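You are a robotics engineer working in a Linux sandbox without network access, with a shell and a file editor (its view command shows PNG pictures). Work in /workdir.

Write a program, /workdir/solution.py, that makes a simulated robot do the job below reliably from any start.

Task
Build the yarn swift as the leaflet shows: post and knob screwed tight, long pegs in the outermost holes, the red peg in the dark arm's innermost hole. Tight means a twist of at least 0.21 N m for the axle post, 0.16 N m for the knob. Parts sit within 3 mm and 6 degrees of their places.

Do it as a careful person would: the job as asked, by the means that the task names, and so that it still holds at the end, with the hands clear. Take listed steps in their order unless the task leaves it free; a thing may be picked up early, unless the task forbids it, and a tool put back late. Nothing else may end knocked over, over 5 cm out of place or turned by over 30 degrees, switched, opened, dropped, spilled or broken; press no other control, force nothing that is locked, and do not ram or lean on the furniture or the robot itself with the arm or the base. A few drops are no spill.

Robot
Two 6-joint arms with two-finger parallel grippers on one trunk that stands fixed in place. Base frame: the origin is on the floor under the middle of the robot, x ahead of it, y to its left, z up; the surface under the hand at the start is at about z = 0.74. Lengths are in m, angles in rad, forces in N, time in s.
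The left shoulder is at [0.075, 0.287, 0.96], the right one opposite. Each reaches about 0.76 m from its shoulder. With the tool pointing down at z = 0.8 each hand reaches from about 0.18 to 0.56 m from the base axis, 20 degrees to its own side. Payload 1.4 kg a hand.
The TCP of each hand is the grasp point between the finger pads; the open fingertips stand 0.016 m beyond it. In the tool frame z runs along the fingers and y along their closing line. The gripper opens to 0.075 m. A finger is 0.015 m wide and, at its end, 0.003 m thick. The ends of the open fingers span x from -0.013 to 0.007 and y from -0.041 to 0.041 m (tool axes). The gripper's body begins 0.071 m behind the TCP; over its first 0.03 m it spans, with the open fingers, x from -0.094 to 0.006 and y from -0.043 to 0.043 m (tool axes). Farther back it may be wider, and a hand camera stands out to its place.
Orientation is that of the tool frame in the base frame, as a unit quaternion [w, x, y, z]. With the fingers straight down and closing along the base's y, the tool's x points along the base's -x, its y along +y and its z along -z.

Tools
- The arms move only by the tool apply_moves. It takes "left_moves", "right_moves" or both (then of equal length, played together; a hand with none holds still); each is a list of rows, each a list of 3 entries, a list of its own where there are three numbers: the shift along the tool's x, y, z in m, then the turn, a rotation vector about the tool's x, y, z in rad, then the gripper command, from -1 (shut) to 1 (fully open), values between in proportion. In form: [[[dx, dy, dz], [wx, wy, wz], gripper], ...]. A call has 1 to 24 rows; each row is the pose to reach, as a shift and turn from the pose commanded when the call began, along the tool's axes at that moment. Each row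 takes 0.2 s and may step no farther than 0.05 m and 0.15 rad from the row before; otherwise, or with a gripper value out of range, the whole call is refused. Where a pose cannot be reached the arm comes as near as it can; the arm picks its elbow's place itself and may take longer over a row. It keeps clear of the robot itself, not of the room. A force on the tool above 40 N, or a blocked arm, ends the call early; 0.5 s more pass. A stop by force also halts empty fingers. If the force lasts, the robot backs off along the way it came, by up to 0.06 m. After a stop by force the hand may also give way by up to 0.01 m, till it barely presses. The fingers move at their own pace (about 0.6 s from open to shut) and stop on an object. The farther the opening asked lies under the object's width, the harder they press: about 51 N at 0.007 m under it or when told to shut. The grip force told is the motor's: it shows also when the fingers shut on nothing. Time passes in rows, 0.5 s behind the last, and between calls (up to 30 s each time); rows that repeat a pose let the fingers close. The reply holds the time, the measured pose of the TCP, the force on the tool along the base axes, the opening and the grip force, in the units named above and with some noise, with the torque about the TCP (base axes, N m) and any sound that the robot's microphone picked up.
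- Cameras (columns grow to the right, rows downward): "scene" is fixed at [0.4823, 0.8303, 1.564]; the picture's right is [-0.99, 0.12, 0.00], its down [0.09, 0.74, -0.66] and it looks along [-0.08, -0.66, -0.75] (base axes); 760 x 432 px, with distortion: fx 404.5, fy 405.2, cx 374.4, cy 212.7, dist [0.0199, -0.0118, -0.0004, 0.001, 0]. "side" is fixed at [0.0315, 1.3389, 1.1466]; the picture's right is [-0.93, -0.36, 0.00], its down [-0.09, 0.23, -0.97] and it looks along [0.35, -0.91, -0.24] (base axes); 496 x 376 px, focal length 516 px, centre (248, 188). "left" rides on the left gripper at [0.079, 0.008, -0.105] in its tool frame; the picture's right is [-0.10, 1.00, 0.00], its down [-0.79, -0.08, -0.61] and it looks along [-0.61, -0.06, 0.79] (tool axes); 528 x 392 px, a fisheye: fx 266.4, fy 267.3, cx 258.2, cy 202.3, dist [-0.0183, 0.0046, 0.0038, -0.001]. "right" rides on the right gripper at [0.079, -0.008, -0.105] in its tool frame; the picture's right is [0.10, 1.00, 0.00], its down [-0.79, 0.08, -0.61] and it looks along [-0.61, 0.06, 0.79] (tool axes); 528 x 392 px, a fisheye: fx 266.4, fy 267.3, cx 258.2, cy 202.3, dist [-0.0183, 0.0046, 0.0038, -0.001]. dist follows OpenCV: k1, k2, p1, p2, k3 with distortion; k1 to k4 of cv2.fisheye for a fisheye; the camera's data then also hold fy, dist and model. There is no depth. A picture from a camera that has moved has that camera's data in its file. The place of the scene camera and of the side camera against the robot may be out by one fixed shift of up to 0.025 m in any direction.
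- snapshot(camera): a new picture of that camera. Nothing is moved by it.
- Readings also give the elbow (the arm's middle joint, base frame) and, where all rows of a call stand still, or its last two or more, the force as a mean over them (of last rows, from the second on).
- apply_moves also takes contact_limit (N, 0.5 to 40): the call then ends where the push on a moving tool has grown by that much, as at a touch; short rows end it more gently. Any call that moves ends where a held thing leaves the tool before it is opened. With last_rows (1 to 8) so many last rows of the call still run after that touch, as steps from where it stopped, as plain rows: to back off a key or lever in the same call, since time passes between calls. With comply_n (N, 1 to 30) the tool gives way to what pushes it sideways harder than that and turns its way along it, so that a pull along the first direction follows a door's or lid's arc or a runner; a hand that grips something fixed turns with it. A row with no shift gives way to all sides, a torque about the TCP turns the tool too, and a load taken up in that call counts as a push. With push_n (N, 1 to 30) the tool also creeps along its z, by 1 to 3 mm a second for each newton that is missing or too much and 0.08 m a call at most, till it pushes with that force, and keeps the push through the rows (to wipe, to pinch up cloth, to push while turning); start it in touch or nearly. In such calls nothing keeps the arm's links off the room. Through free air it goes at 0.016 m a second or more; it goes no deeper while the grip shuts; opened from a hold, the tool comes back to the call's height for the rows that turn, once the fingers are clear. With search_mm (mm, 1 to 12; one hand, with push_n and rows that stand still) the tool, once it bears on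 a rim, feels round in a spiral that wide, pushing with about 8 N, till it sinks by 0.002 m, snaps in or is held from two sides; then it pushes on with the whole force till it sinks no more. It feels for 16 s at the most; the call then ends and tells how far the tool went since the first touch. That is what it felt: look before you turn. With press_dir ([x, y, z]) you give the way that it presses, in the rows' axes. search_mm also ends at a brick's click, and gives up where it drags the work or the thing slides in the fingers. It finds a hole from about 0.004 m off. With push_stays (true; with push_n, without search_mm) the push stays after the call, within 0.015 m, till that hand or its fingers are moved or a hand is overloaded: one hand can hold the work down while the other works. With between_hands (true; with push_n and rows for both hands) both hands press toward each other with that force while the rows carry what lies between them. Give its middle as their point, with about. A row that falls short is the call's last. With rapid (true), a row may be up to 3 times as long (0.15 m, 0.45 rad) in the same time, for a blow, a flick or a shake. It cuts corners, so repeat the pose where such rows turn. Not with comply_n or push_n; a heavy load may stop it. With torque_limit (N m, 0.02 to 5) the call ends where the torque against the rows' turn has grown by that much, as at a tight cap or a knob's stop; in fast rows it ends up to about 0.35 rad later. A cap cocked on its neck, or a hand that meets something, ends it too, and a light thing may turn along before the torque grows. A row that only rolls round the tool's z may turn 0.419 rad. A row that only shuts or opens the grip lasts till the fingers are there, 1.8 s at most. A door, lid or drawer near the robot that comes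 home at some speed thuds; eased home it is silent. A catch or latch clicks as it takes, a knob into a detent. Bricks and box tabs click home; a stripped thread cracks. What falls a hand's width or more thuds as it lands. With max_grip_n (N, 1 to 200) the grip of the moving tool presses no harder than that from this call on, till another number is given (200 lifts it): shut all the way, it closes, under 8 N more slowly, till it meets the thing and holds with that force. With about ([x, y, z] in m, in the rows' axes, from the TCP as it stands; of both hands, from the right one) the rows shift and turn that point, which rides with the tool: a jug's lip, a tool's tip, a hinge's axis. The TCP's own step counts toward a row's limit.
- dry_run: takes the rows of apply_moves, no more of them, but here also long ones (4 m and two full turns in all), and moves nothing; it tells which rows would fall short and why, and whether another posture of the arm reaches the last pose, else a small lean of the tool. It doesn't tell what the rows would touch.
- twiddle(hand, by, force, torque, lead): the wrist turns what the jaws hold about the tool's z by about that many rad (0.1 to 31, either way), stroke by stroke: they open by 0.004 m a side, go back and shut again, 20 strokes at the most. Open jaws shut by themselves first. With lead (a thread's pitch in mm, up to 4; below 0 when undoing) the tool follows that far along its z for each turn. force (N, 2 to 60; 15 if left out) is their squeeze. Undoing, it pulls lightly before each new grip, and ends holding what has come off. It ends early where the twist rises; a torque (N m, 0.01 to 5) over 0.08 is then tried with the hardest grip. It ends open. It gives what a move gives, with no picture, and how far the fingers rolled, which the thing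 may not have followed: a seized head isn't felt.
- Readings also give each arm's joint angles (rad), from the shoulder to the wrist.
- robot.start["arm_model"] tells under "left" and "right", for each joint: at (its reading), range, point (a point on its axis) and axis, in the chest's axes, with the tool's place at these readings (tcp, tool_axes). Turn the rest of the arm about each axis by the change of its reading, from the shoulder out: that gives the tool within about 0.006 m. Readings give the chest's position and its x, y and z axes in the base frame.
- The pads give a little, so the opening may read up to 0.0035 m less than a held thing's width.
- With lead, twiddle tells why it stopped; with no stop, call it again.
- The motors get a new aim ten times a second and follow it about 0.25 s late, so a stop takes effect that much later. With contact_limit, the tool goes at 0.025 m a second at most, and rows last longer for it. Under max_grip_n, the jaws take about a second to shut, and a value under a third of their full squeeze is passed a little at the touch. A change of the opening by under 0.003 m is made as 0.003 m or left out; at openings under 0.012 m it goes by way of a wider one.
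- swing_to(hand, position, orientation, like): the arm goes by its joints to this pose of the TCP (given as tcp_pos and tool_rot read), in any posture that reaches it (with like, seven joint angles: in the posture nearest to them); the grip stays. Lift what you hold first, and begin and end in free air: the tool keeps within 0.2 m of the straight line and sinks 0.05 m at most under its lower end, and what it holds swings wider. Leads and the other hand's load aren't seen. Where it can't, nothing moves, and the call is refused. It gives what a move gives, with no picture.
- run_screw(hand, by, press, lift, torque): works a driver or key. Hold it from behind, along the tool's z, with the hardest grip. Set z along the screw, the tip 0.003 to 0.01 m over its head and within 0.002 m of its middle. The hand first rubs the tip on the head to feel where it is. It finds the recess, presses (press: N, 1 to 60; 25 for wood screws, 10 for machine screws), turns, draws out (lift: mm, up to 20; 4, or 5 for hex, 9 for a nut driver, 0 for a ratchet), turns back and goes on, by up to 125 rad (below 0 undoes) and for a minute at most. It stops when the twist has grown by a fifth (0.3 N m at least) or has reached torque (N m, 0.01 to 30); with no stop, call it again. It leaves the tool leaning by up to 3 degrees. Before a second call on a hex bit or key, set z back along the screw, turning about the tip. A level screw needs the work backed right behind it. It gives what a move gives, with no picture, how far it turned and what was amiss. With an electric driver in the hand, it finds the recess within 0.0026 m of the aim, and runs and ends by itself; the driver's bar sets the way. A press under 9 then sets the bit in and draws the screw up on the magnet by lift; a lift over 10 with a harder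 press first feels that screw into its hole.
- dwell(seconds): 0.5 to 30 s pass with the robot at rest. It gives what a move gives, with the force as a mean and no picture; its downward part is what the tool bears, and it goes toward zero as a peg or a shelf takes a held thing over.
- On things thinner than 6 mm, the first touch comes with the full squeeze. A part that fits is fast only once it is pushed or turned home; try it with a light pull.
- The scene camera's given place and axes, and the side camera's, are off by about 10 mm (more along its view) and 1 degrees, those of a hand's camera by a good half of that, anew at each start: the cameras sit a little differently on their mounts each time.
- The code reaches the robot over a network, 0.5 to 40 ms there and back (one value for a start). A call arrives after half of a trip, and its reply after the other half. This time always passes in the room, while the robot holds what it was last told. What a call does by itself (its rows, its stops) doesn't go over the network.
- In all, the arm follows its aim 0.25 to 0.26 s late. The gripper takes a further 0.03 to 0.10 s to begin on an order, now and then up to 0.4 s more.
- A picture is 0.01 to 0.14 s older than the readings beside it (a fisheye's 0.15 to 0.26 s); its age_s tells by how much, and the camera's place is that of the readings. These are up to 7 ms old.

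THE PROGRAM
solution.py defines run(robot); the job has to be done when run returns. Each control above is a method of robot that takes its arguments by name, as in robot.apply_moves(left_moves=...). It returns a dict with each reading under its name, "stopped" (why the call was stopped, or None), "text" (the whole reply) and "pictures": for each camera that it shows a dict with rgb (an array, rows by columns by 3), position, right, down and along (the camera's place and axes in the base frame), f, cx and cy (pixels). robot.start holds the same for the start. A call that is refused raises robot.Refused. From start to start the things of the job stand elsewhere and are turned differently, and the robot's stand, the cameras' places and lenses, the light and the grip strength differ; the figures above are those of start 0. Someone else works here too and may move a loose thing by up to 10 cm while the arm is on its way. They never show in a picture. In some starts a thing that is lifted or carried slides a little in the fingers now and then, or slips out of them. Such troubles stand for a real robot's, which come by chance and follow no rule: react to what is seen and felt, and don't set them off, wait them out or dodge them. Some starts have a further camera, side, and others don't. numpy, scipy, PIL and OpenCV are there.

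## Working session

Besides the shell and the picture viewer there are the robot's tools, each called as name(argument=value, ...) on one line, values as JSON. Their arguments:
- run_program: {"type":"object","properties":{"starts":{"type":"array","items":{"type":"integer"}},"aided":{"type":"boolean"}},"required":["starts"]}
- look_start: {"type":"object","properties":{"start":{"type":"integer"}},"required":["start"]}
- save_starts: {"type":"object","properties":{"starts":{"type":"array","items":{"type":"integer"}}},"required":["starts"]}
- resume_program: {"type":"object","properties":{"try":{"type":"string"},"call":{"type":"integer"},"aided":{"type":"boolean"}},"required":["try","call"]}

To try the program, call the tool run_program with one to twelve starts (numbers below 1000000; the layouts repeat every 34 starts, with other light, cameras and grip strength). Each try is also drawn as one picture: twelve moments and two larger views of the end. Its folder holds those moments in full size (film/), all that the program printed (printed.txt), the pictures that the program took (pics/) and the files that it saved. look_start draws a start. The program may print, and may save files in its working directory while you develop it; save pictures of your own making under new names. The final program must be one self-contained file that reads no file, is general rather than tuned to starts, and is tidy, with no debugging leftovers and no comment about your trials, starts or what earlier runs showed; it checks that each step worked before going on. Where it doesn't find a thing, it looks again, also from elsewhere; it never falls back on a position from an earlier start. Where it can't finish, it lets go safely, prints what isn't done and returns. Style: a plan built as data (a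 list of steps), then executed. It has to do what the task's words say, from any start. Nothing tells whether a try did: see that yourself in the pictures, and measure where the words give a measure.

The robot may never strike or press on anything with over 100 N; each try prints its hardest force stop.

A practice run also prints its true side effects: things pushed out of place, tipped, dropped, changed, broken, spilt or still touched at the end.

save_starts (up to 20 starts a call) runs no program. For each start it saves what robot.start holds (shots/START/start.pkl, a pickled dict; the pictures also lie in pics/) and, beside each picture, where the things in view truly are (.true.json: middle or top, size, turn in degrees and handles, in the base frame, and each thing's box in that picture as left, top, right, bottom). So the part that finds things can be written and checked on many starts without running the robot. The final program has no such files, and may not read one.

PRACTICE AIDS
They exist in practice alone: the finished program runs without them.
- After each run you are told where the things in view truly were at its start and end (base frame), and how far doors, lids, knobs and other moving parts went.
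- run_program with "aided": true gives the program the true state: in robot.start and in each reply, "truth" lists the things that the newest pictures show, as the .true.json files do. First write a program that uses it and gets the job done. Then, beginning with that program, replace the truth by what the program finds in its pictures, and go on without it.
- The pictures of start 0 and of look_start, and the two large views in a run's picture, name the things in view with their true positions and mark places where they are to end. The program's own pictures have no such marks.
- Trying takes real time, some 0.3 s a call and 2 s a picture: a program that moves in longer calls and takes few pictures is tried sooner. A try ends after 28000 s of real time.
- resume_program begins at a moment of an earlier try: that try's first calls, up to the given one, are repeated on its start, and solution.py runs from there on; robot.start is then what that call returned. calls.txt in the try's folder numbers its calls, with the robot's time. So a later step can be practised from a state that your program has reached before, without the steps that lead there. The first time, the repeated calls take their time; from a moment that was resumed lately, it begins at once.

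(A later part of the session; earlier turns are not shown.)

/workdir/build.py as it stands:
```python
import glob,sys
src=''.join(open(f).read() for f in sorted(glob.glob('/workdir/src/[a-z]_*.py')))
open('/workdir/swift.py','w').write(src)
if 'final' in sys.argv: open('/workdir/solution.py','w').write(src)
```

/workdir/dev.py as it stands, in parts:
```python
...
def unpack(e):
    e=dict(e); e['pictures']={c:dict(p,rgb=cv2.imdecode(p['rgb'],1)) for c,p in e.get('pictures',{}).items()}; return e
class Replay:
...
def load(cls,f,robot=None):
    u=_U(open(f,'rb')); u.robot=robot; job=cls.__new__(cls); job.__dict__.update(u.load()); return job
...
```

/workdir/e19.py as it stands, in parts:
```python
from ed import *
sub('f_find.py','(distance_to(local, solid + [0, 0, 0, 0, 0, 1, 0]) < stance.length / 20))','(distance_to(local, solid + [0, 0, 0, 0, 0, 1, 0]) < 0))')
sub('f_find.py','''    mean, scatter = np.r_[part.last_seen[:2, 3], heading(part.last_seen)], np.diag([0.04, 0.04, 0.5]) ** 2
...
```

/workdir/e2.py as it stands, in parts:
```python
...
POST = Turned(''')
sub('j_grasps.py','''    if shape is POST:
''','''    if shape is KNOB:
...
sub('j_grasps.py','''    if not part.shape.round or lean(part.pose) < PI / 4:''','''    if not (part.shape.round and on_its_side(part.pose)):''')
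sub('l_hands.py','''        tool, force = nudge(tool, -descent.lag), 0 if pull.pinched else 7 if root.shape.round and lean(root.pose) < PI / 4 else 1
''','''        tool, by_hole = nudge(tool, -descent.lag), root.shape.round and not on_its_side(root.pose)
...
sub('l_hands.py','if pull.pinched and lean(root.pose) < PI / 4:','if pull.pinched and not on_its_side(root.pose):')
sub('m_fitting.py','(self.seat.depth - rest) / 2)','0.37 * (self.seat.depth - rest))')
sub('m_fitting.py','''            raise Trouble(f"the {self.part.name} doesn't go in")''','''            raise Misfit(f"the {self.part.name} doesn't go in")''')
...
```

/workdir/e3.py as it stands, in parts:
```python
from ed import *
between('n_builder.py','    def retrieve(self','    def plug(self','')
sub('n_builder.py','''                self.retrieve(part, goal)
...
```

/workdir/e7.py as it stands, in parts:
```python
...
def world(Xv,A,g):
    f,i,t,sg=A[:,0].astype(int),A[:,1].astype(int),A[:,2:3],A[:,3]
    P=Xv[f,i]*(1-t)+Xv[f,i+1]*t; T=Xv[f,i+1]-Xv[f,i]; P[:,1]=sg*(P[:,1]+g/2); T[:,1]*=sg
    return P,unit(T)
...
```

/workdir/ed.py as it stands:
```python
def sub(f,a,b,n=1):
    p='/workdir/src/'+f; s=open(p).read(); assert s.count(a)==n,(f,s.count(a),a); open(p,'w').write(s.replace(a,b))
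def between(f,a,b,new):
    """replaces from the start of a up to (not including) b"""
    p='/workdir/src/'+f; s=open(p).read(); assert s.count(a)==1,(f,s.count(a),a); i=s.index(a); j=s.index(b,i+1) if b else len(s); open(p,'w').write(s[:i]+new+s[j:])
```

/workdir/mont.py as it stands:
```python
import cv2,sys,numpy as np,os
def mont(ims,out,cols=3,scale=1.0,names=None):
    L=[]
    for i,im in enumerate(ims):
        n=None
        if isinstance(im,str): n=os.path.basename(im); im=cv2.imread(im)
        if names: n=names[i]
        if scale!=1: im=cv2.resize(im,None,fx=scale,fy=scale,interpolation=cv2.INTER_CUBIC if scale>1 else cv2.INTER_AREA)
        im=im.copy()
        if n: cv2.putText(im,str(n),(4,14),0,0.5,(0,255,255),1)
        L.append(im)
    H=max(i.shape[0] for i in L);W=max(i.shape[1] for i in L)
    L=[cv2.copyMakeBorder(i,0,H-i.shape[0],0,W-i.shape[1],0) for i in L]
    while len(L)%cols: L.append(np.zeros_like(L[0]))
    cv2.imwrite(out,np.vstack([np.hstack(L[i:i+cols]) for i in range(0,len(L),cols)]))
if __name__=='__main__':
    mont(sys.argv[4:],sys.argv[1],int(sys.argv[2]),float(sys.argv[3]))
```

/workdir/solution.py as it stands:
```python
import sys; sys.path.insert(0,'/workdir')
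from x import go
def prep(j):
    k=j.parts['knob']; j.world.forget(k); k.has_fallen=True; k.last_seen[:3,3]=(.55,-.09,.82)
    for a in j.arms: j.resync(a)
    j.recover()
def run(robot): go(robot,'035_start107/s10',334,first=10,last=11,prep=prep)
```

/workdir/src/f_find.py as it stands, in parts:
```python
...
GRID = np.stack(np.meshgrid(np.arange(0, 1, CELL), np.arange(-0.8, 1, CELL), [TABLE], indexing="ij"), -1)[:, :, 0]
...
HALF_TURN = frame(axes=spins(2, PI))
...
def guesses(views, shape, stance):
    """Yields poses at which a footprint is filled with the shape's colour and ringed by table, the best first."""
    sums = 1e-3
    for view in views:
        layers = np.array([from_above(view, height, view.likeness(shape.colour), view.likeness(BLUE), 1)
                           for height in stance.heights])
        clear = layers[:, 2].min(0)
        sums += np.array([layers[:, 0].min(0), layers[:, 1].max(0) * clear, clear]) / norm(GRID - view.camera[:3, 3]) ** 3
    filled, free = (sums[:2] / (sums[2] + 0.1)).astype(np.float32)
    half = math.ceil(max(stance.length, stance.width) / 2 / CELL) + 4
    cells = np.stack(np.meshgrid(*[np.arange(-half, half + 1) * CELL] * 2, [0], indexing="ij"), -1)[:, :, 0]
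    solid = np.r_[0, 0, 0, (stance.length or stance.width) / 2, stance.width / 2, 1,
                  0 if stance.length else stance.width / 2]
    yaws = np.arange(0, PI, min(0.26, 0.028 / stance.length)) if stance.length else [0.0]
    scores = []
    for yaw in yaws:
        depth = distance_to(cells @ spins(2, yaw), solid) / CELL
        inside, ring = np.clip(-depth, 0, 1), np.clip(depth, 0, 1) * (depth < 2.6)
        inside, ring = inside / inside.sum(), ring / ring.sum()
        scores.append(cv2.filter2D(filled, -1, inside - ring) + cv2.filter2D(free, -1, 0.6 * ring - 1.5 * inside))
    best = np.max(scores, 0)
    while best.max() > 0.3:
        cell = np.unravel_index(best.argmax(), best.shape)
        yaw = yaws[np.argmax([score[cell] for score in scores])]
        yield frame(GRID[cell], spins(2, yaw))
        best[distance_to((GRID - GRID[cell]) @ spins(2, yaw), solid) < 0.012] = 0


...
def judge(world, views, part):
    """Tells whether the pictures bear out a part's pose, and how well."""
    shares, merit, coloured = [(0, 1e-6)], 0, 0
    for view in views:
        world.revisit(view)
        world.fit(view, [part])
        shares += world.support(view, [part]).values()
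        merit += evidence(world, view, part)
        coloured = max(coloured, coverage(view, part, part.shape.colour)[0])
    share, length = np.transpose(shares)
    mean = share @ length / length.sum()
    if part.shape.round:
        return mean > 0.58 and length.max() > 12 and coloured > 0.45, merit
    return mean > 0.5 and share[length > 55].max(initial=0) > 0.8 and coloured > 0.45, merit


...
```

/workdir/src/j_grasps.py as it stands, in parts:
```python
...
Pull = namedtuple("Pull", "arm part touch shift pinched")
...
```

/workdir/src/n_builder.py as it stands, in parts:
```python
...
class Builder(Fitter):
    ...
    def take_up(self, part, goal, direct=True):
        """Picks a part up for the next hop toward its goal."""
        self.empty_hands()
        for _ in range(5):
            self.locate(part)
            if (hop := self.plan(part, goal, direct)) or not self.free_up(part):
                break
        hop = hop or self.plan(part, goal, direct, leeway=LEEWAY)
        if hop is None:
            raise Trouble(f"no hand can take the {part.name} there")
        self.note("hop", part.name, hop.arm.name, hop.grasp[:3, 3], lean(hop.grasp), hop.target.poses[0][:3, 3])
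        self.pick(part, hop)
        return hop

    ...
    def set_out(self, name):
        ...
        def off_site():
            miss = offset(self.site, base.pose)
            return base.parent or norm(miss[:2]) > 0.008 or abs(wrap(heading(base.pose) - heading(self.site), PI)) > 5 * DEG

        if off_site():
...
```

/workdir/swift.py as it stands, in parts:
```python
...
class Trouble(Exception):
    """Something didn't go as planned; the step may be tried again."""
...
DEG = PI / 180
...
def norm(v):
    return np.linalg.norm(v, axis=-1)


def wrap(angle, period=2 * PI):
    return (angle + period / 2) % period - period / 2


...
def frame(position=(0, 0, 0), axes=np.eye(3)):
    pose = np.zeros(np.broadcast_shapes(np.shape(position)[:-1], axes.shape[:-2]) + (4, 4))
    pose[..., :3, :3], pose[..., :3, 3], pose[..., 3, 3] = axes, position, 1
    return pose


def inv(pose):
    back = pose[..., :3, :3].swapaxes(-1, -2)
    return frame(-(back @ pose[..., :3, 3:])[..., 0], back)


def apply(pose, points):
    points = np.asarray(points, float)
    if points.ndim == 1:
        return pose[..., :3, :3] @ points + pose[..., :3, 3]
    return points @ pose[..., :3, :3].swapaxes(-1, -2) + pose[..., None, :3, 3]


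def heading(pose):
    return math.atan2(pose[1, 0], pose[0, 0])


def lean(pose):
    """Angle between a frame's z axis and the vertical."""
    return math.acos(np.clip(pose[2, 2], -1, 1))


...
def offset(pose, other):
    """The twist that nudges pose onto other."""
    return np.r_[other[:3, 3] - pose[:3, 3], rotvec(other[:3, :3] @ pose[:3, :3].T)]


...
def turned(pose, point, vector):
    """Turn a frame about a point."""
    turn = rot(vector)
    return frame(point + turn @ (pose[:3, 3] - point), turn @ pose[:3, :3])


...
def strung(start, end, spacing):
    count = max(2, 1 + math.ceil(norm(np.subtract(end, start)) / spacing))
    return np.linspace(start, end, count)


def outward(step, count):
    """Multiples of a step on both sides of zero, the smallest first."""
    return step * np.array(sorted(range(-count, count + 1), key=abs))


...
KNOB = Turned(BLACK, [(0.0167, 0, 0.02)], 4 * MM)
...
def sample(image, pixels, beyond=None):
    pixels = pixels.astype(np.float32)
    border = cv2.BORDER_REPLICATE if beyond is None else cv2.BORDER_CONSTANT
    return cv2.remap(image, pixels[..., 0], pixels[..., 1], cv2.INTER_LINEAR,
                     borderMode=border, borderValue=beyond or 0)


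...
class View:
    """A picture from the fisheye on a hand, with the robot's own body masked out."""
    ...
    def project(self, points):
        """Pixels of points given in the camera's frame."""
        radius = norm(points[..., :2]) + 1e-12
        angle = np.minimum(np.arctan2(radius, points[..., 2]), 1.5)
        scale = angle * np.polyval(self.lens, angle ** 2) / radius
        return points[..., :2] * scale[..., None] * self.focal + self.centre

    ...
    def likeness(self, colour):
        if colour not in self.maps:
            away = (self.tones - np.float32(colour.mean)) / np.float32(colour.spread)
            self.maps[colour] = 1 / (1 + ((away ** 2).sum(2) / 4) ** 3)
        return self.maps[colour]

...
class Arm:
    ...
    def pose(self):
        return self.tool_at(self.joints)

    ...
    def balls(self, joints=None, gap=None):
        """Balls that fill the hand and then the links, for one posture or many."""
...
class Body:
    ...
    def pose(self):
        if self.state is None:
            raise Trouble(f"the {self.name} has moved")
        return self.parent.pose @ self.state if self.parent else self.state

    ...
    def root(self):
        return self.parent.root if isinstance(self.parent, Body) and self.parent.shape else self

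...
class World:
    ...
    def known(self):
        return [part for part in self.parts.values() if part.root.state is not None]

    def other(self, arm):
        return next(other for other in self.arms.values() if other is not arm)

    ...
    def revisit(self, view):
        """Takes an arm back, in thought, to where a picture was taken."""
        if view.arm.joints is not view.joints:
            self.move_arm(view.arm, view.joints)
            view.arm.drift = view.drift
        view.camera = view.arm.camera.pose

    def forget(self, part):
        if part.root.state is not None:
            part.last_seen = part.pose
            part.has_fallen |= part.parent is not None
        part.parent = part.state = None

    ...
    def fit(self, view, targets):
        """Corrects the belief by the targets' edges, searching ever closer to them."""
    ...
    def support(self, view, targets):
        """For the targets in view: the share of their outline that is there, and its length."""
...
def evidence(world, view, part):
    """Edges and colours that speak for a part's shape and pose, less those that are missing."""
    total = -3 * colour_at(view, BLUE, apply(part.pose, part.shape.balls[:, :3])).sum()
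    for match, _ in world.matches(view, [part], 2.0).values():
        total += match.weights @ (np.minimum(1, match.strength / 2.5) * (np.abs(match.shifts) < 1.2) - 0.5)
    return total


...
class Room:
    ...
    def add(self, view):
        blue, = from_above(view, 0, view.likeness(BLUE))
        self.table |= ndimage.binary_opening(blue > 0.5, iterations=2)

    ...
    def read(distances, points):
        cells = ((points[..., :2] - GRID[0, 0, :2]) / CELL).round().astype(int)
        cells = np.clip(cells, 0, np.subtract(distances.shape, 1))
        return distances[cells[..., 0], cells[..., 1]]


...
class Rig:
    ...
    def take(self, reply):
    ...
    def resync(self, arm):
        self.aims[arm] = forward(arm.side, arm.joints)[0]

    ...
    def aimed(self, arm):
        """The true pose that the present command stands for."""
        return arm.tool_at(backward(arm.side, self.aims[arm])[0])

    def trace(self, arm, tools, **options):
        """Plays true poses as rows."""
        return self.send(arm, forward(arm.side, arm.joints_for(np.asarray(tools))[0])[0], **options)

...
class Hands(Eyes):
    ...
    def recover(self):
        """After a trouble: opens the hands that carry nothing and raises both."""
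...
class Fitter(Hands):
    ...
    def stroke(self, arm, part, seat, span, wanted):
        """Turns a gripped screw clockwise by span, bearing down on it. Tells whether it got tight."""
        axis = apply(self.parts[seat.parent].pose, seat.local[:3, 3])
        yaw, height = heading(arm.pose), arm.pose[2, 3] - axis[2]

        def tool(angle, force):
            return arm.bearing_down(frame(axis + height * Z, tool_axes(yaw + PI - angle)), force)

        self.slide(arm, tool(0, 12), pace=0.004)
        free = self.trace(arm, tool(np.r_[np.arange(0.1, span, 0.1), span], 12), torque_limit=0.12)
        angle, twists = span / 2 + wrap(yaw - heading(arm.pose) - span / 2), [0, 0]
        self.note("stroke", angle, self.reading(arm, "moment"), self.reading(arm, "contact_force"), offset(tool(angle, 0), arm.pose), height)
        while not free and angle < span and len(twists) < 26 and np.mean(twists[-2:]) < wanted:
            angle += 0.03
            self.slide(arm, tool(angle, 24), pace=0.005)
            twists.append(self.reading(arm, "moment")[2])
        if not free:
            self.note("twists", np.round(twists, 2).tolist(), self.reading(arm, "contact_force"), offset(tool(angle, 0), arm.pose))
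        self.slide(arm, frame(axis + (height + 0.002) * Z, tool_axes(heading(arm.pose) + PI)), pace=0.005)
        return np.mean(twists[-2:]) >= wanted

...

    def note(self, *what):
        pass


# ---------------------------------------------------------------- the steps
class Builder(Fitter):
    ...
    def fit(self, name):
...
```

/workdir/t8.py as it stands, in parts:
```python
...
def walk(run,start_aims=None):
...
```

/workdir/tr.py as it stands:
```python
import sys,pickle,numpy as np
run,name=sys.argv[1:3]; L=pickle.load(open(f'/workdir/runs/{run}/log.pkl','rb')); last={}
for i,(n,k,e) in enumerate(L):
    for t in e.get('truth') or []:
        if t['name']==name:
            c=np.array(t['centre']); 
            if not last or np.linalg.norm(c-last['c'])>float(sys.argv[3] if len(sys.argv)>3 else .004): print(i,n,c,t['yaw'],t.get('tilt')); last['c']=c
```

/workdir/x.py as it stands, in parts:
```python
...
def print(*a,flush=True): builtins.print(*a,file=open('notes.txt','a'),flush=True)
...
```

View /workdir/v/a.png

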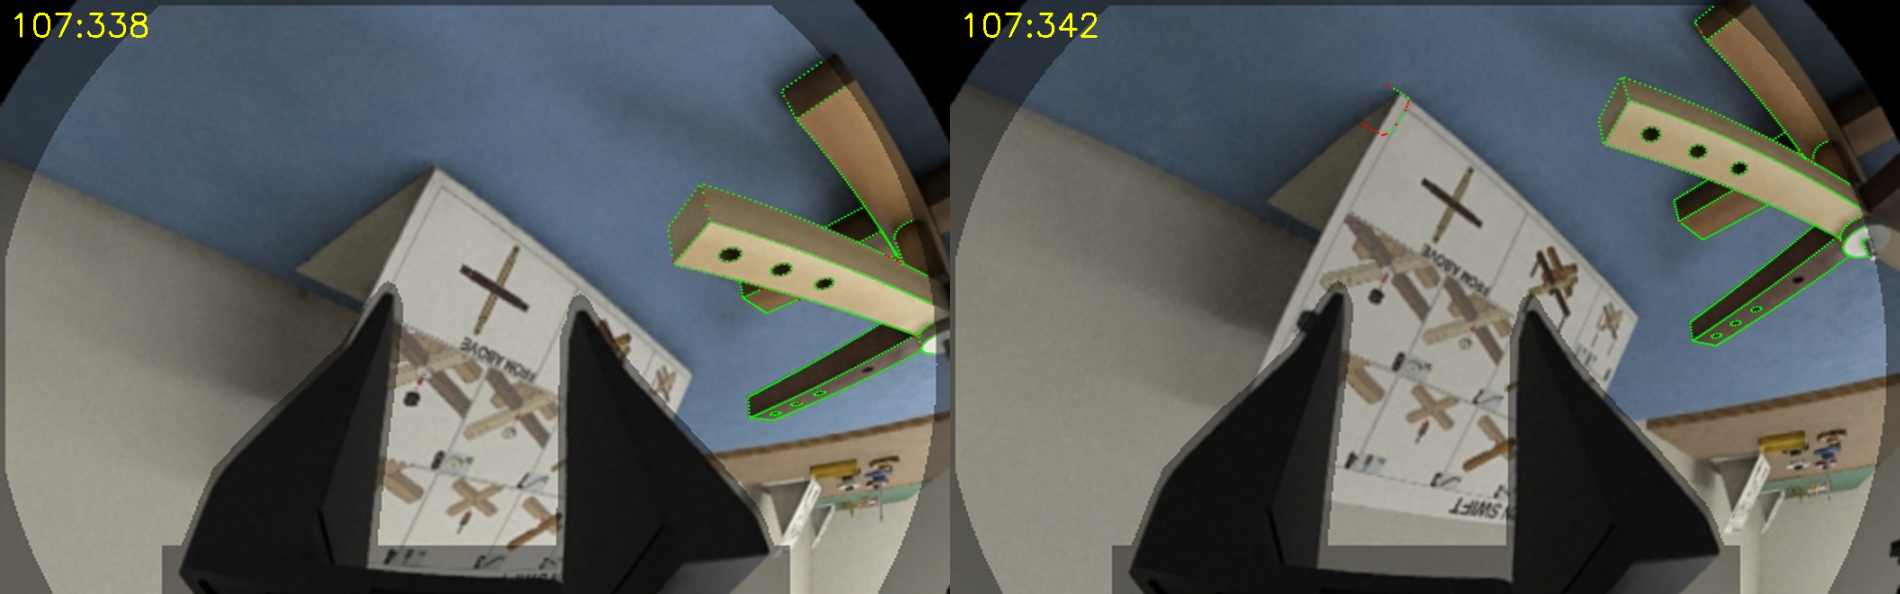

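```bash
cd /workdir; export OMP_NUM_THREADS=1; cat > t32.py <<'E'
from dev import *
import glob
def tone(v,p):
    pix=v.project(apply(inv(v.camera)@p.pose,p.shape.balls[:,:3]))[None]
    ok=sample(v.clear,pix,0)[0]>.9
    return np.median(sample(v.tones,pix)[0][ok],0) if ok.sum()>5 else None
oj=S.judge
def judge(world,views,part):
    r=oj(world,views,part)
    if r[0] and part.name=='knob': print('   judge',part.pose[:3,3],round(lean(part.pose)/DEG),round(r[1]),[(np.round(list(world.support(v,[part]).values()),2).tolist(),tone(v,part)) for v in views if world.revisit(v) or 1])
    return r
S.judge=judge
R=Replay('runs/036_start107'); j=load(Builder,'runs/035_start107/s10.pkl',R); j.take(R.start)
k=j.parts['knob']; j.world.forget(k); k.has_fallen=True; k.last_seen[:3,3]=(.55,-.09,.82)
for a in j.arms: j.resync(a)
j.recover()
# real knobs in the surveys
for run in sorted(glob.glob('runs/03[345]_start*')):
    try: j=load(Builder,run+'/s1.pkl')
    except Exception: continue
    L=pickle.load(open(run+'/log.pkl','rb')); p=j.parts['knob']; out=[]
    if p.state is None: continue
    for n,k,e in L[1:34]:
        if n!='snapshot': j.take(e) if 'left_tcp_pos' in e else 0; continue
        a=j.world.arms[k['camera']]; v=View(unpack(e)['pictures'][a.name],a,j.world.other(a)); j.world.fit(v,j.world.known())
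        s=j.world.support(v,[p]).get(p,(0,0))
        if s[1]>12 and (t:=tone(v,p)) is not None: out.append(np.r_[t,evidence(j.world,v,p)])
    if out: print(run[5:],np.mean(out,0)[:3].round(2),'bright max',np.max(out,0)[2].round(2),'merit',np.round(np.array(out)[:,3]))
E
timeout 550 python3 t32.py 2>&1 | cut -c1-220
```

```text
   judge [ 0.664 -0.064  0.757] 90 -1 [([[0.63, 20.89]], array([-0.537, -0.217, -0.465], dtype=float32))]
033_start23 [-0.35 -0.17 -0.85] bright max -0.68 merit [14. 16. 12. 12. 13. 20. 17.]
033_start25 [-0.49 -0.31 -0.68] bright max -0.62 merit [10. 12. 14.]
033_start26 [-0.34 -0.16 -0.75] bright max -0.34 merit [10. 12. 14. 14. 12.]
033_start29 [-0.35 -0.16 -0.79] bright max -0.65 merit [14. 16. 14. 11. 11.]
033_start30 [-0.34 -0.16 -0.75] bright max -0.62 merit [11.  9. 12. 12. 13. 12.]
033_start32 [-0.36 -0.17 -0.82] bright max -0.81 merit [ 9. 13.]
033_start73 [-0.33 -0.16 -0.8 ] bright max -0.77 merit [12. 13. 12. 11.]
033_start77 [-0.37 -0.17 -0.76] bright max -0.64 merit [11. 13. 14. 15. 16. 16.]
033_start80 [-0.33 -0.16 -0.63] bright max -0.29 merit [13. 13. 11. 12. 12. 13.]
033_start81 [-0.32 -0.15 -0.81] bright max -0.62 merit [11. 11. 10.  6.]
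033_start83 [-0.35 -0.17 -0.6 ] bright max -0.39 merit [12. 13. 12. 12. 14. 14. 14.]
033_start88 [-0.33 -0.16 -0.98] bright max -0.85 merit [11. 14. 13. 13. 17.]
034_start33 [-0.36 -0.17 -0.75] bright max -0.64 merit [13. 15. 11. 13. 13. 10.]
034_start35 [-0.33 -0.16 -0.87] bright max -0.75 merit [14. 13. 12. 12. 21.]
034_start37 [-0.33 -0.16 -0.89] bright max -0.71 merit [10. 12. 13. 13. 13. 16.]
034_start38 [-0.35 -0.16 -0.77] bright max -0.68 merit [12. 14. 12. 11. 12. 11.]
034_start41 [-0.33 -0.15 -0.82] bright max -0.52 merit [12. 13. 12. 11. 13. 11. 13. 22.]
034_start44 [-0.36 -0.17 -0.77] bright max -0.58 merit [11. 14. 15. 10. 13. 15.]
034_start45 [-0.35 -0.16 -0.74] bright max -0.7 merit [13. 13. 12.]
034_start51 [-0.34 -0.16 -0.82] bright max -0.73 merit [11. 12. 13. 12. 12.]
035_start100 [-0.69 -0.3  -0.42] bright max -0.07 merit [ 7. 14.]
035_start101 [-0.35 -0.17 -0.69] bright max -0.54 merit [13. 15. 11. 11. 13.]
035_start102 [-0.34 -0.16 -0.66] bright max -0.41 merit [13. 16. 12. 11. 13. 17.]
035_start103 [-0.35 -0.16 -0.93] bright max -0.84 merit [14. 13. 11. 12. 23.]
035_start104 [-0.34 -0.16 -0.62] bright max -0.22 merit [12. 12. 16. 11. 17.]
035_start105 [-0.33 -0.15 -0.94] bright max -0.78 merit [10.  9. 13. 14. 14. 12. 16.]
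035_start106 [-0.34 -0.16 -0.78] bright max -0.71 merit [12. 14. 12. 11. 11. 11.]
035_start107 [-0.34 -0.16 -0.82] bright max -0.69 merit [10. 12. 13. 13. 12.]
035_start108 [-0.33 -0.15 -0.88] bright max -0.71 merit [11. 12. 11. 10.]
035_start109 [-0.34 -0.16 -0.91] bright max -0.78 merit [12. 13. 12. 12. 13. 11. 12. 19.]
035_start110 [-0.36 -0.16 -0.93] bright max -0.88 merit [13. 13. 11.]
035_start111 [-0.36 -0.17 -0.76] bright max -0.55 merit [12. 14. 15. 16. 16.]
```

```bash
cd /workdir; export OMP_NUM_THREADS=1; python3 - <<'E'
from ed import *
sub('f_find.py','''        return mean > 0.58 and length.max() > 12 and coloured > 0.45, merit
''','''        # Any shadow has the knob's colour, so its edges have to speak for it.
        return mean > 0.58 and length.max() > 12 and coloured > 0.45 and (part.shape is not KNOB or merit > 3), merit
''')
sub('n_builder.py','''        if hop is None:
            raise Trouble(f"no hand can take the {part.name} there")
''','''        if hop is None:
            if part.parent is None:
                self.world.forget(part)
            raise Trouble(f"no hand can take the {part.name} there")
''')
E
python3 build.py
```

```text
(no output)
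```

resume_program(try="035_start107", call=334, aided=true)

```text
start 107: the program ran to its end; ended at 1833 s after 529 calls; force stops 0; side effects: none; picture: runs/037_start107/film.png
truly, at the start (base frame, m): swift base middle [0.404, 0.08, 0.758], turned -159.0 degrees; cross foot middle [0.34, -0.112, 0.752], turned 179.0 degrees; glide washer middle [0.596, 0.015, 0.744], turned 134.0 degrees; glide washer middle [0.213, -0.238, 0.744], turned 37.0 degrees; dark arm middle [0.426, 0.343, 0.75], turned -10.0 degrees; light arm middle [0.435, 0.55, 0.75], turned -25.0 degrees; long peg middle [0.362, -0.223, 0.803], turned -87.0 degrees; long peg middle [0.417, -0.22, 0.803], turned -87.0 degrees; long peg middle [0.472, -0.217, 0.803], turned -87.0 degrees; long peg middle [0.527, -0.214, 0.803], turned -87.0 degrees; short peg middle [0.307, -0.226, 0.779], turned -87.0 degrees; axle post middle [0.467, -0.286, 0.755], turned 0.0 degrees; knob middle [0.628, -0.123, 0.75], turned -172.0 degrees; peg holder middle [0.417, -0.22, 0.751], turned -87.0 degrees
truly, at the end (base frame, m): swift base middle [0.393, 0.152, 0.758], turned -162.0 degrees; cross foot middle [0.393, 0.152, 0.752], turned 108.0 degrees; glide washer middle [0.393, 0.152, 0.813], turned -48.0 degrees; glide washer middle [0.393, 0.152, 0.841], turned 8.0 degrees; dark arm middle [0.393, 0.152, 0.827], turned 35.0 degrees; light arm middle [0.393, 0.152, 0.827], turned -55.0 degrees; long peg middle [0.362, -0.223, 0.803], turned -87.0 degrees; long peg middle [0.417, -0.22, 0.803], turned -87.0 degrees; long peg middle [0.472, -0.217, 0.803], turned -87.0 degrees; long peg middle [0.527, -0.214, 0.803], turned -87.0 degrees; short peg middle [0.307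, -0.226, 0.779], turned -87.0 degrees; axle post middle [0.393, 0.152, 0.811], turned -82.0 degrees; knob middle [0.393, 0.152, 0.856], turned 158.0 degrees; peg holder middle [0.417, -0.22, 0.751], turned -87.0 degrees; leaflet middle [0.754, 0.159, 0.873], turned -91.0 degrees
END calls 863 real 1406s cpu 123s ['450 the knob has moved', "608 the knob doesn't go in"] 2 False
```

```bash
cd /workdir; grep -v "  held\|lower" runs/037_start107/notes.txt | cut -c1-170 | head -50; python3 tr.py 037_start107 knob 0.03 | cut -c1-100 | head -60
```

```text
[341] hop knob right [-0.003 -0.     0.017] 3.142 [ 0.28 -0.08  0.74]
[344] ASTRAY knob [[ 0.13 27.46]] [0.01 1.  ] [ 0.443 -0.153  0.74 ]
[344]    -> [ 0.446 -0.162  0.74 ]
[358] hop knob left [-0.003 -0.     0.017] 3.142 [0.391 0.155 0.846]
[430] hop knob left [ 0.004 -0.     0.002] 0.803 [0.287 0.473 0.757]
[440] ASTRAY dark arm [[  0.27 107.16]] [0.   0.44] [0.391 0.154 0.817]
[440]    -> [0.391 0.154 0.817]
[448] ASTRAY knob [[ 0.04 25.42]] [0.94 1.  ] [0.286 0.474 0.757]
[448]    -> [0.258 0.512 0.74 ]
[448] hop knob left [-0.003  0.     0.017] 3.142 [0.39  0.154 0.846]
[450] ASTRAY knob [[ 0.18 28.41]] [0.02 1.  ] [0.258 0.512 0.74 ]
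[450]    -> None
[450] TROUBLE screw the knob tight : the knob has moved
[454] hop knob left [-0.003 -0.     0.017] 3.142 [0.391 0.154 0.846]
[458] ASTRAY knob [[ 0.17 31.19]] [0.01 1.  ] [0.255 0.515 0.74 ]
[458]    -> [0.253 0.515 0.74 ]
[525] hop knob left [ 0.004 -0.     0.002] 0.803 [0.287 0.473 0.757]
[535] ASTRAY dark arm [[  0.27 113.1 ]] [0.   0.53] [0.39  0.154 0.817]
[535]    -> [0.39  0.154 0.817]
[543] ASTRAY knob [[ 0.04 25.44]] [0.94 1.  ] [0.286 0.473 0.757]
[543]    -> None
[545] hop knob left [-0.003  0.     0.017] 3.142 [0.39  0.155 0.846]
[547] ASTRAY knob [[ 0.1  28.77]] [0.02 1.  ] [0.256 0.506 0.74 ]
[547]    -> [0.252 0.509 0.74 ]
[608] TROUBLE screw the knob tight : the knob doesn't go in
[621] hop knob left [-0.003 -0.     0.017] 3.142 [0.391 0.154 0.846]
[623] ASTRAY knob [[ 0.11 27.3 ]] [0.01 1.  ] [0.422 0.283 0.74 ]
[623]    -> [0.423 0.281 0.74 ]
[692] hop knob left [0.004 0.    0.002] 0.803 [0.287 0.473 0.757]
[695] ASTRAY dark arm [[ 0.26 92.  ]] [0.   0.53] [0.391 0.154 0.817]
[695]    -> [0.391 0.154 0.817]
[697] ASTRAY dark arm [[ 0.3  97.66]] [0.   0.36] [0.391 0.154 0.817]
[697]    -> [0.391 0.154 0.817]
[710] hop knob left [-0.004  0.     0.018] 2.339 [ 0.28 -0.08  0.74]
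[731] hop knob left [-0.003  0.     0.017] 3.142 [0.391 0.154 0.846]
[757] stroke 3.916 [0.04 0.54 0.03] [ 3.5 -0.5  9.9] [ 0.8  2.3 -2.2  0.2  0.2 -0. ] 0.024
[767] stroke 3.923 [0.18 0.53 0.06] [ 3.3 -1.3 11.5] [-0.6  0.2 -2.5 -0.2  0.5 -0. ] 0.029
[777] stroke 3.91 [0.01 0.42 0.03] [ 2.9  0.  10.4] [-0.5  1.1 -2.6  0.1  0.5 -0. ] 0.03
[787] stroke 3.918 [0.16 0.49 0.04] [ 3.  -1.5 11.8] [-0.5  1.  -2.4 -0.1  0.2 -0. ] 0.03
[797] stroke 3.91 [-0.06  0.42  0.02] [ 3.1 -0.7 11.3] [ 0.3  1.8 -2.7  0.1  0.3 -0. ] 0.029
[807] stroke 3.906 [-0.12  0.25  0.01] [ 1.3  0.4 11.2] [ 0.5  2.5 -2.7  0.3  0.3  0. ] 0.03
[817] stroke 3.922 [0.29 0.35 0.06] [0.9 0.7 9.3] [-0.   2.7 -2.3  0.3  0.1  0. ] 0.029
[827] stroke 3.914 [-0.03  0.07  0.1 ] [ 2.2  1.  11. ] [-0.4  1.4 -2.2  0.4  0.4  0. ] 0.029
[837] stroke 3.914 [-0.01  0.24  0.08] [ 0.3 -0.4  9.2] [ 0.6  3.5 -2.4  0.   0.2 -0. ] 0.029
[846] stroke 2.085 [ 0.03  0.03 -0.08] [-0.6 -0.1  0.3] [-1.   2.2 -0.2 -0.5  0.4  0. ] 0.03
[859] twists [0.0, 0.0, 0.14, 0.19, 0.22, 0.25, 0.25, 0.26, 0.25, 0.22, 0.28, 0.33, 0.2, 0.33, 0.44] [ 1.1  1.2 25. ] [-1.1  1.6 -4.6 -0.2  0.7  3.4]
[863] seat knob [-0.  -0.1 -0.   0.4 -0.   0. ] True [ 0.96 27.16]
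MARK s11 call 863
15 apply_moves [ 0.45 -0.16  0.75] 29.0 180
16 apply_moves [ 0.447 -0.162  0.783] 29.0 179
18 apply_moves [ 0.288 -0.08   0.79 ] -16.0 180
21 apply_moves [ 0.285 -0.079  0.75 ] -16.0 179
33 apply_moves [ 0.284 -0.077  0.782] -18.0 179
35 apply_moves [0.394 0.159 0.902] 29.0 180
41 apply_moves [0.393 0.159 0.87 ] 29.0 178
90 apply_moves [0.424 0.287 0.792] 41.0 176
93 apply_moves [0.422 0.282 0.752] 41.0 173
105 apply_moves [0.418 0.28  0.784] 41.0 179
107 apply_moves [0.331 0.389 0.806] 54.0 131
108 apply_moves [0.285 0.48  0.799] 46.0 91
111 apply_moves [0.283 0.479 0.763] 46.0 90
112 apply_moves [0.26  0.512 0.75 ] 25.0 180
128 apply_moves [0.259 0.512 0.788] 24.0 180
130 apply_moves [0.378 0.302 0.878] 81.0 179
131 apply_moves [0.392 0.159 0.897] 116.0 179
185 apply_moves [0.421 0.274 0.799] 86.0 175
187 apply_moves [0.419 0.269 0.768] 86.0 172
202 apply_moves [0.331 0.384 0.803] 89.0 132
203 apply_moves [0.282 0.477 0.795] 48.0 91
206 apply_moves [0.283 0.478 0.764] 45.0 90
207 apply_moves [0.259 0.506 0.75 ] 103.0 180
219 apply_moves [0.257 0.505 0.785] 103.0 179
221 apply_moves [0.361 0.33  0.87 ] 160.0 179
222 apply_moves [0.391 0.157 0.898] -150.0 179
228 apply_moves [0.394 0.157 0.868] -151.0 179
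275 apply_moves [0.391 0.162 0.937] -151.0 175
278 apply_moves [0.433 0.281 0.826] 162.0 174
281 apply_moves [0.432 0.281 0.767] 162.0 174
297 apply_moves [0.396 0.159 0.933] -152.0 179
298 apply_moves [0.394 0.158 0.901] -152.0 179
303 apply_moves [0.393 0.157 0.871] -152.0 180
351 apply_moves [0.391 0.16  0.901] -153.0 175
352 apply_moves [0.427 0.283 0.796] -155.0 176
354 apply_moves [0.427 0.28  0.765] -155.0 174
369 apply_moves [0.336 0.388 0.807] -136.0 132
370 apply_moves [0.288 0.478 0.798] -135.0 92
373 apply_moves [0.285 0.479 0.762] -135.0 90
387 apply_moves [0.332 0.416 0.924] -171.0 84
388 apply_moves [0.385 0.282 0.921] 98.0 64
389 apply_moves [0.388 0.12  0.918] 13.0 35
390 apply_moves [ 0.299 -0.065  0.93 ] -46.0 3
391 apply_moves [ 0.287 -0.081  0.796] -51.0 1
394 apply_moves [ 0.285 -0.083  0.75 ] -51.0 1
405 apply_moves [ 0.284 -0.082  0.784] -52.0 1
407 apply_moves [ 0.315 -0.009  0.851] 5.0 0
408 apply_moves [0.342 0.051 0.887] 70.0 1
409 apply_moves [0.38  0.116 0.916] 135.0 1
410 apply_moves [0.394 0.152 0.9  ] 160.0 2
416 apply_moves [0.394 0.155 0.868] 161.0 1
```

```bash
cd /workdir; export OMP_NUM_THREADS=1; (timeout 570 python3 fake.py > fake.txt 2>&1); cut -c1-170 fake.txt | awk '{print}' | grep -c " ok$"; grep -v " ok$" fake.txt | cut -c1-250 | tail; awk '{print $1,$2,$8,$9,$10,$11,$12,$13}' fake.txt | tr '\n' ';' | cut -c1-1500
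```

```text
34
1 28s 16 aside 0 drag 0 sweeps;0 37s 18 aside 0 drag 0 sweeps;2 32s 16 aside 0 drag 0 sweeps;3 31s 16 aside 0 drag 0 sweeps;4 30s 17 aside 0 drag 0 sweeps;5 30s 18 aside 0 drag 0 sweeps;6 29s 17 aside 0 drag 1 sweeps;7 40s 18 aside 0 drag 0 sweeps;8 30s 17 aside 0 drag 0 sweeps;10 22s 15 aside 0 drag 0 sweeps;9 40s 18 aside 0 drag 3 sweeps;12 28s 16 aside 0 drag 0 sweeps;11 39s 18 aside 0 drag 0 sweeps;13 27s 16 aside 0 drag 0 sweeps;14 23s 17 aside 0 drag 1 sweeps;15 30s 17 aside 0 drag 0 sweeps;16 37s 19 aside 0 drag 1 sweeps;17 30s 16 aside 0 drag 0 sweeps;18 42s 17 aside 0 drag 0 sweeps;19 34s 16 aside 0 drag 0 sweeps;20 25s 17 aside 0 drag 0 sweeps;22 23s 15 aside 0 drag 0 sweeps;21 35s 19 aside 0 drag 1 sweeps;23 33s 18 aside 0 drag 0 sweeps;24 36s 18 aside 0 drag 2 sweeps;25 26s 16 aside 0 drag 0 sweeps;26 27s 16 aside 0 drag 0 sweeps;27 31s 17 aside 0 drag 1 sweeps;28 35s 18 aside 0 drag 1 sweeps;29 31s 18 aside 0 drag 0 sweeps;30 34s 18 aside 0 drag 0 sweeps;31 30s 18 aside 0 drag 0 sweeps;32 28s 16 aside 0 drag 0 sweeps;33 26s 16 aside 0 drag 0 sweeps;
```

```bash
cd /workdir; cat > build.py <<'E'
import glob,sys,re
src=''.join(open(f).read() for f in sorted(glob.glob('/workdir/src/[a-z]_*.py')))
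open('/workdir/swift.py','w').write(src)
if 'final' in sys.argv:
    src=src.replace('\n    def note(self, *what):\n        pass\n','')
    src=re.sub(r'^ *self\.(rig\.)?note\(.*\n','',src,flags=re.M)
    assert 'note' not in src
    compile(src,'solution.py','exec')
    open('/workdir/solution.py','w').write(src)
E
python3 - <<'E'
from ed import *
sub('m_fitting.py','''        if not free:
            self.note("twists"''','''        self.note("twists"''')
E
python3 build.py final; wc solution.py; awk 'length>120{print FILENAME":"FNR": "length}' solution.py | wc -l; awk 'length>120{print FNR": "$0}' solution.py; python3 -m pyflakes solution.py 2>&1 | head; python3 - <<'E'
import re,ast
s=open('/workdir/solution.py').read(); t=ast.parse(s)
names=set()
for n in ast.walk(t):
    if isinstance(n,(ast.FunctionDef,ast.ClassDef)): names.add(n.name)
for n in t.body:
    if isinstance(n,ast.Assign):
        for x in ast.walk(n.targets[0]):
            if isinstance(x,ast.Name): names.add(x.id)
print([n for n in names if len(re.findall(r'\b'+n+r'\b',s))<2])
E
sed -n 1,200p src/c_shapes.py | tail -20
```

```text
  2824  15506 131762 solution.py
7
926:     return sample(view.likeness(colour) * view.clear, pixels.reshape(-1, *pixels.shape[-2:]), 0).reshape(pixels.shape[:-1])
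945:         sums += np.array([layers[:, 0].min(0), layers[:, 1].max(0) * clear, clear]) / norm(GRID - view.camera[:3, 3]) ** 3
1862:     tilts, rolls = np.reshape(np.meshgrid(DEG * np.array([-30, -15, 0, 20, 30, 36, 42, 50, 56, 62, 68]), outward(PI / 4, 2)), (2, -1))
2136:             options.append((scores.max(), Pull(arm, root, inv(root.pose) @ tools[scores.argmax()], shift, point is None)))
2448:                 options.append((scores[way, index] + merits[index], arm, bar, (frame(), HALF_TURN)[way] @ grasps[index]))
2462:         angles = np.r_[strung([0], [angle + math.copysign(0.04, angle)], 0.05)[1:, 0], angle + math.copysign(0.04, angle)]
2659:             return base.parent or norm(miss[:2]) > 0.008 or abs(wrap(heading(base.pose) - heading(self.site), PI)) > 5 * DEG
python3.13: No module named pyflakes
['run']
            self.stances.append(Stance(frame((-(low + high) / 2, 0, radius), LYING), high - low,
                                       self.width, (0.6 * radius, 1.4 * radius)))
        self.steady = self.stances[1:] if low else self.stances
        self.finish()


OUTER_HOLE, INNER_HOLE = 0.19, 0.075
ARM_HOLES = [(0, 4.5 * MM)] + [(sign * x, 5 * MM) for sign in (1, -1) for x in (OUTER_HOLE, 0.16, 0.13)]
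BASE = Bar(WOOD, 0.3, 0.04, 0.024, 1, stud=0.036)
FOOT = Bar(WOOD, 0.3, 0.04, 0.024, -1, [(0, 4.5 * MM)])
DARK_ARM = Bar(WALNUT, 0.42, 0.032, 0.02, 1, ARM_HOLES)
LIGHT_ARM = Bar(MAPLE, 0.42, 0.032, 0.02, -1, ARM_HOLES)
HOLDER = Bar(BEECH, 0.27, 0.05, 0.022)
WASHER = Turned(WHITE, [(0.02, 0, 0.008)], 4.5 * MM)
KNOB = Turned(BLACK, [(0.0167, 0, 0.02)], 4 * MM)
KNOB_OVERTURNED = frame(KNOB.height * Z, spins(1, PI))
KNOB.steady = KNOB.stances + [KNOB.stances[0]._replace(pose=KNOB_OVERTURNED)]
POST = Turned(WOOD, [(0.015, 0, 0.045), (0.004, 0.045, 0.082), (0.003, 0.082, 0.0945)])
LONG_PEG = Turned(WOOD, [(0.0045, 0, 0.017), (0.008, 0.017, 0.102)], head=0.0075)
RED_PEG = Turned(RED, [(0.0045, 0, 0.017), (0.008, 0.017, 0.052)], head=0.0075)
```

```bash
cd /workdir; cat > e4.py <<'E'
from ed import *
sub('f_find.py','''    return sample(view.likeness(colour) * view.clear, pixels.reshape(-1, *pixels.shape[-2:]), 0).reshape(pixels.shape[:-1])
''','''    values = sample(view.likeness(colour) * view.clear, pixels.reshape(-1, *pixels.shape[-2:]), 0)
    return values.reshape(pixels.shape[:-1])
''')
sub('f_find.py','''        clear = layers[:, 2].min(0)
        sums += np.array([layers[:, 0].min(0), layers[:, 1].max(0) * clear, clear]) / norm(GRID - view.camera[:3, 3]) ** 3
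''','''        clear, distance = layers[:, 2].min(0), norm(GRID - view.camera[:3, 3])
        sums += np.array([layers[:, 0].min(0), layers[:, 1].max(0) * clear, clear]) / distance ** 3
''')
sub('j_grasps.py','''    tilts, rolls = np.reshape(np.meshgrid(DEG * np.array([-30, -15, 0, 20, 30, 36, 42, 50, 56, 62, 68]), outward(PI / 4, 2)), (2, -1))
''','''    tilts = DEG * np.array([-30, -15, 0, 20, 30, 36, 42, 50, 56, 62, 68])
    tilts, rolls = np.reshape(np.meshgrid(tilts, outward(PI / 4, 2)), (2, -1))
''')
sub('l_hands.py','''            options.append((scores.max(), Pull(arm, root, inv(root.pose) @ tools[scores.argmax()], shift, point is None)))
''','''            touch = inv(root.pose) @ tools[scores.argmax()]
            options.append((scores.max(), Pull(arm, root, touch, shift, point is None)))
''')
sub('m_fitting.py','''                options.append((scores[way, index] + merits[index], arm, bar, (frame(), HALF_TURN)[way] @ grasps[index]))
''','''                grasp = (frame(), HALF_TURN)[way] @ grasps[index]
                options.append((scores[way, index] + merits[index], arm, bar, grasp))
''')
sub('m_fitting.py','''        angles = np.r_[strung([0], [angle + math.copysign(0.04, angle)], 0.05)[1:, 0], angle + math.copysign(0.04, angle)]
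        aim = self.aimed(arm)
        self.trace(arm, [turned(aim, hub, step * Z) for step in angles])
''','''        aim, end = self.aimed(arm), angle + math.copysign(0.04, angle)
        self.trace(arm, [turned(aim, hub, step * Z) for step in np.r_[strung([0], [end], 0.05)[1:, 0], end]])
''')
sub('n_builder.py','''            miss = offset(self.site, base.pose)
            return base.parent or norm(miss[:2]) > 0.008 or abs(wrap(heading(base.pose) - heading(self.site), PI)) > 5 * DEG
''','''            shift, turn = offset(self.site, base.pose)[:2], wrap(heading(base.pose) - heading(self.site), PI)
            return base.parent or norm(shift) > 0.008 or abs(turn) > 5 * DEG
''')
E
python3 e4.py; python3 build.py final; awk 'length>120' solution.py | wc -l; cp -r src bak/src_038; cp solution.py bak/final_038.py
```

```text
0
```

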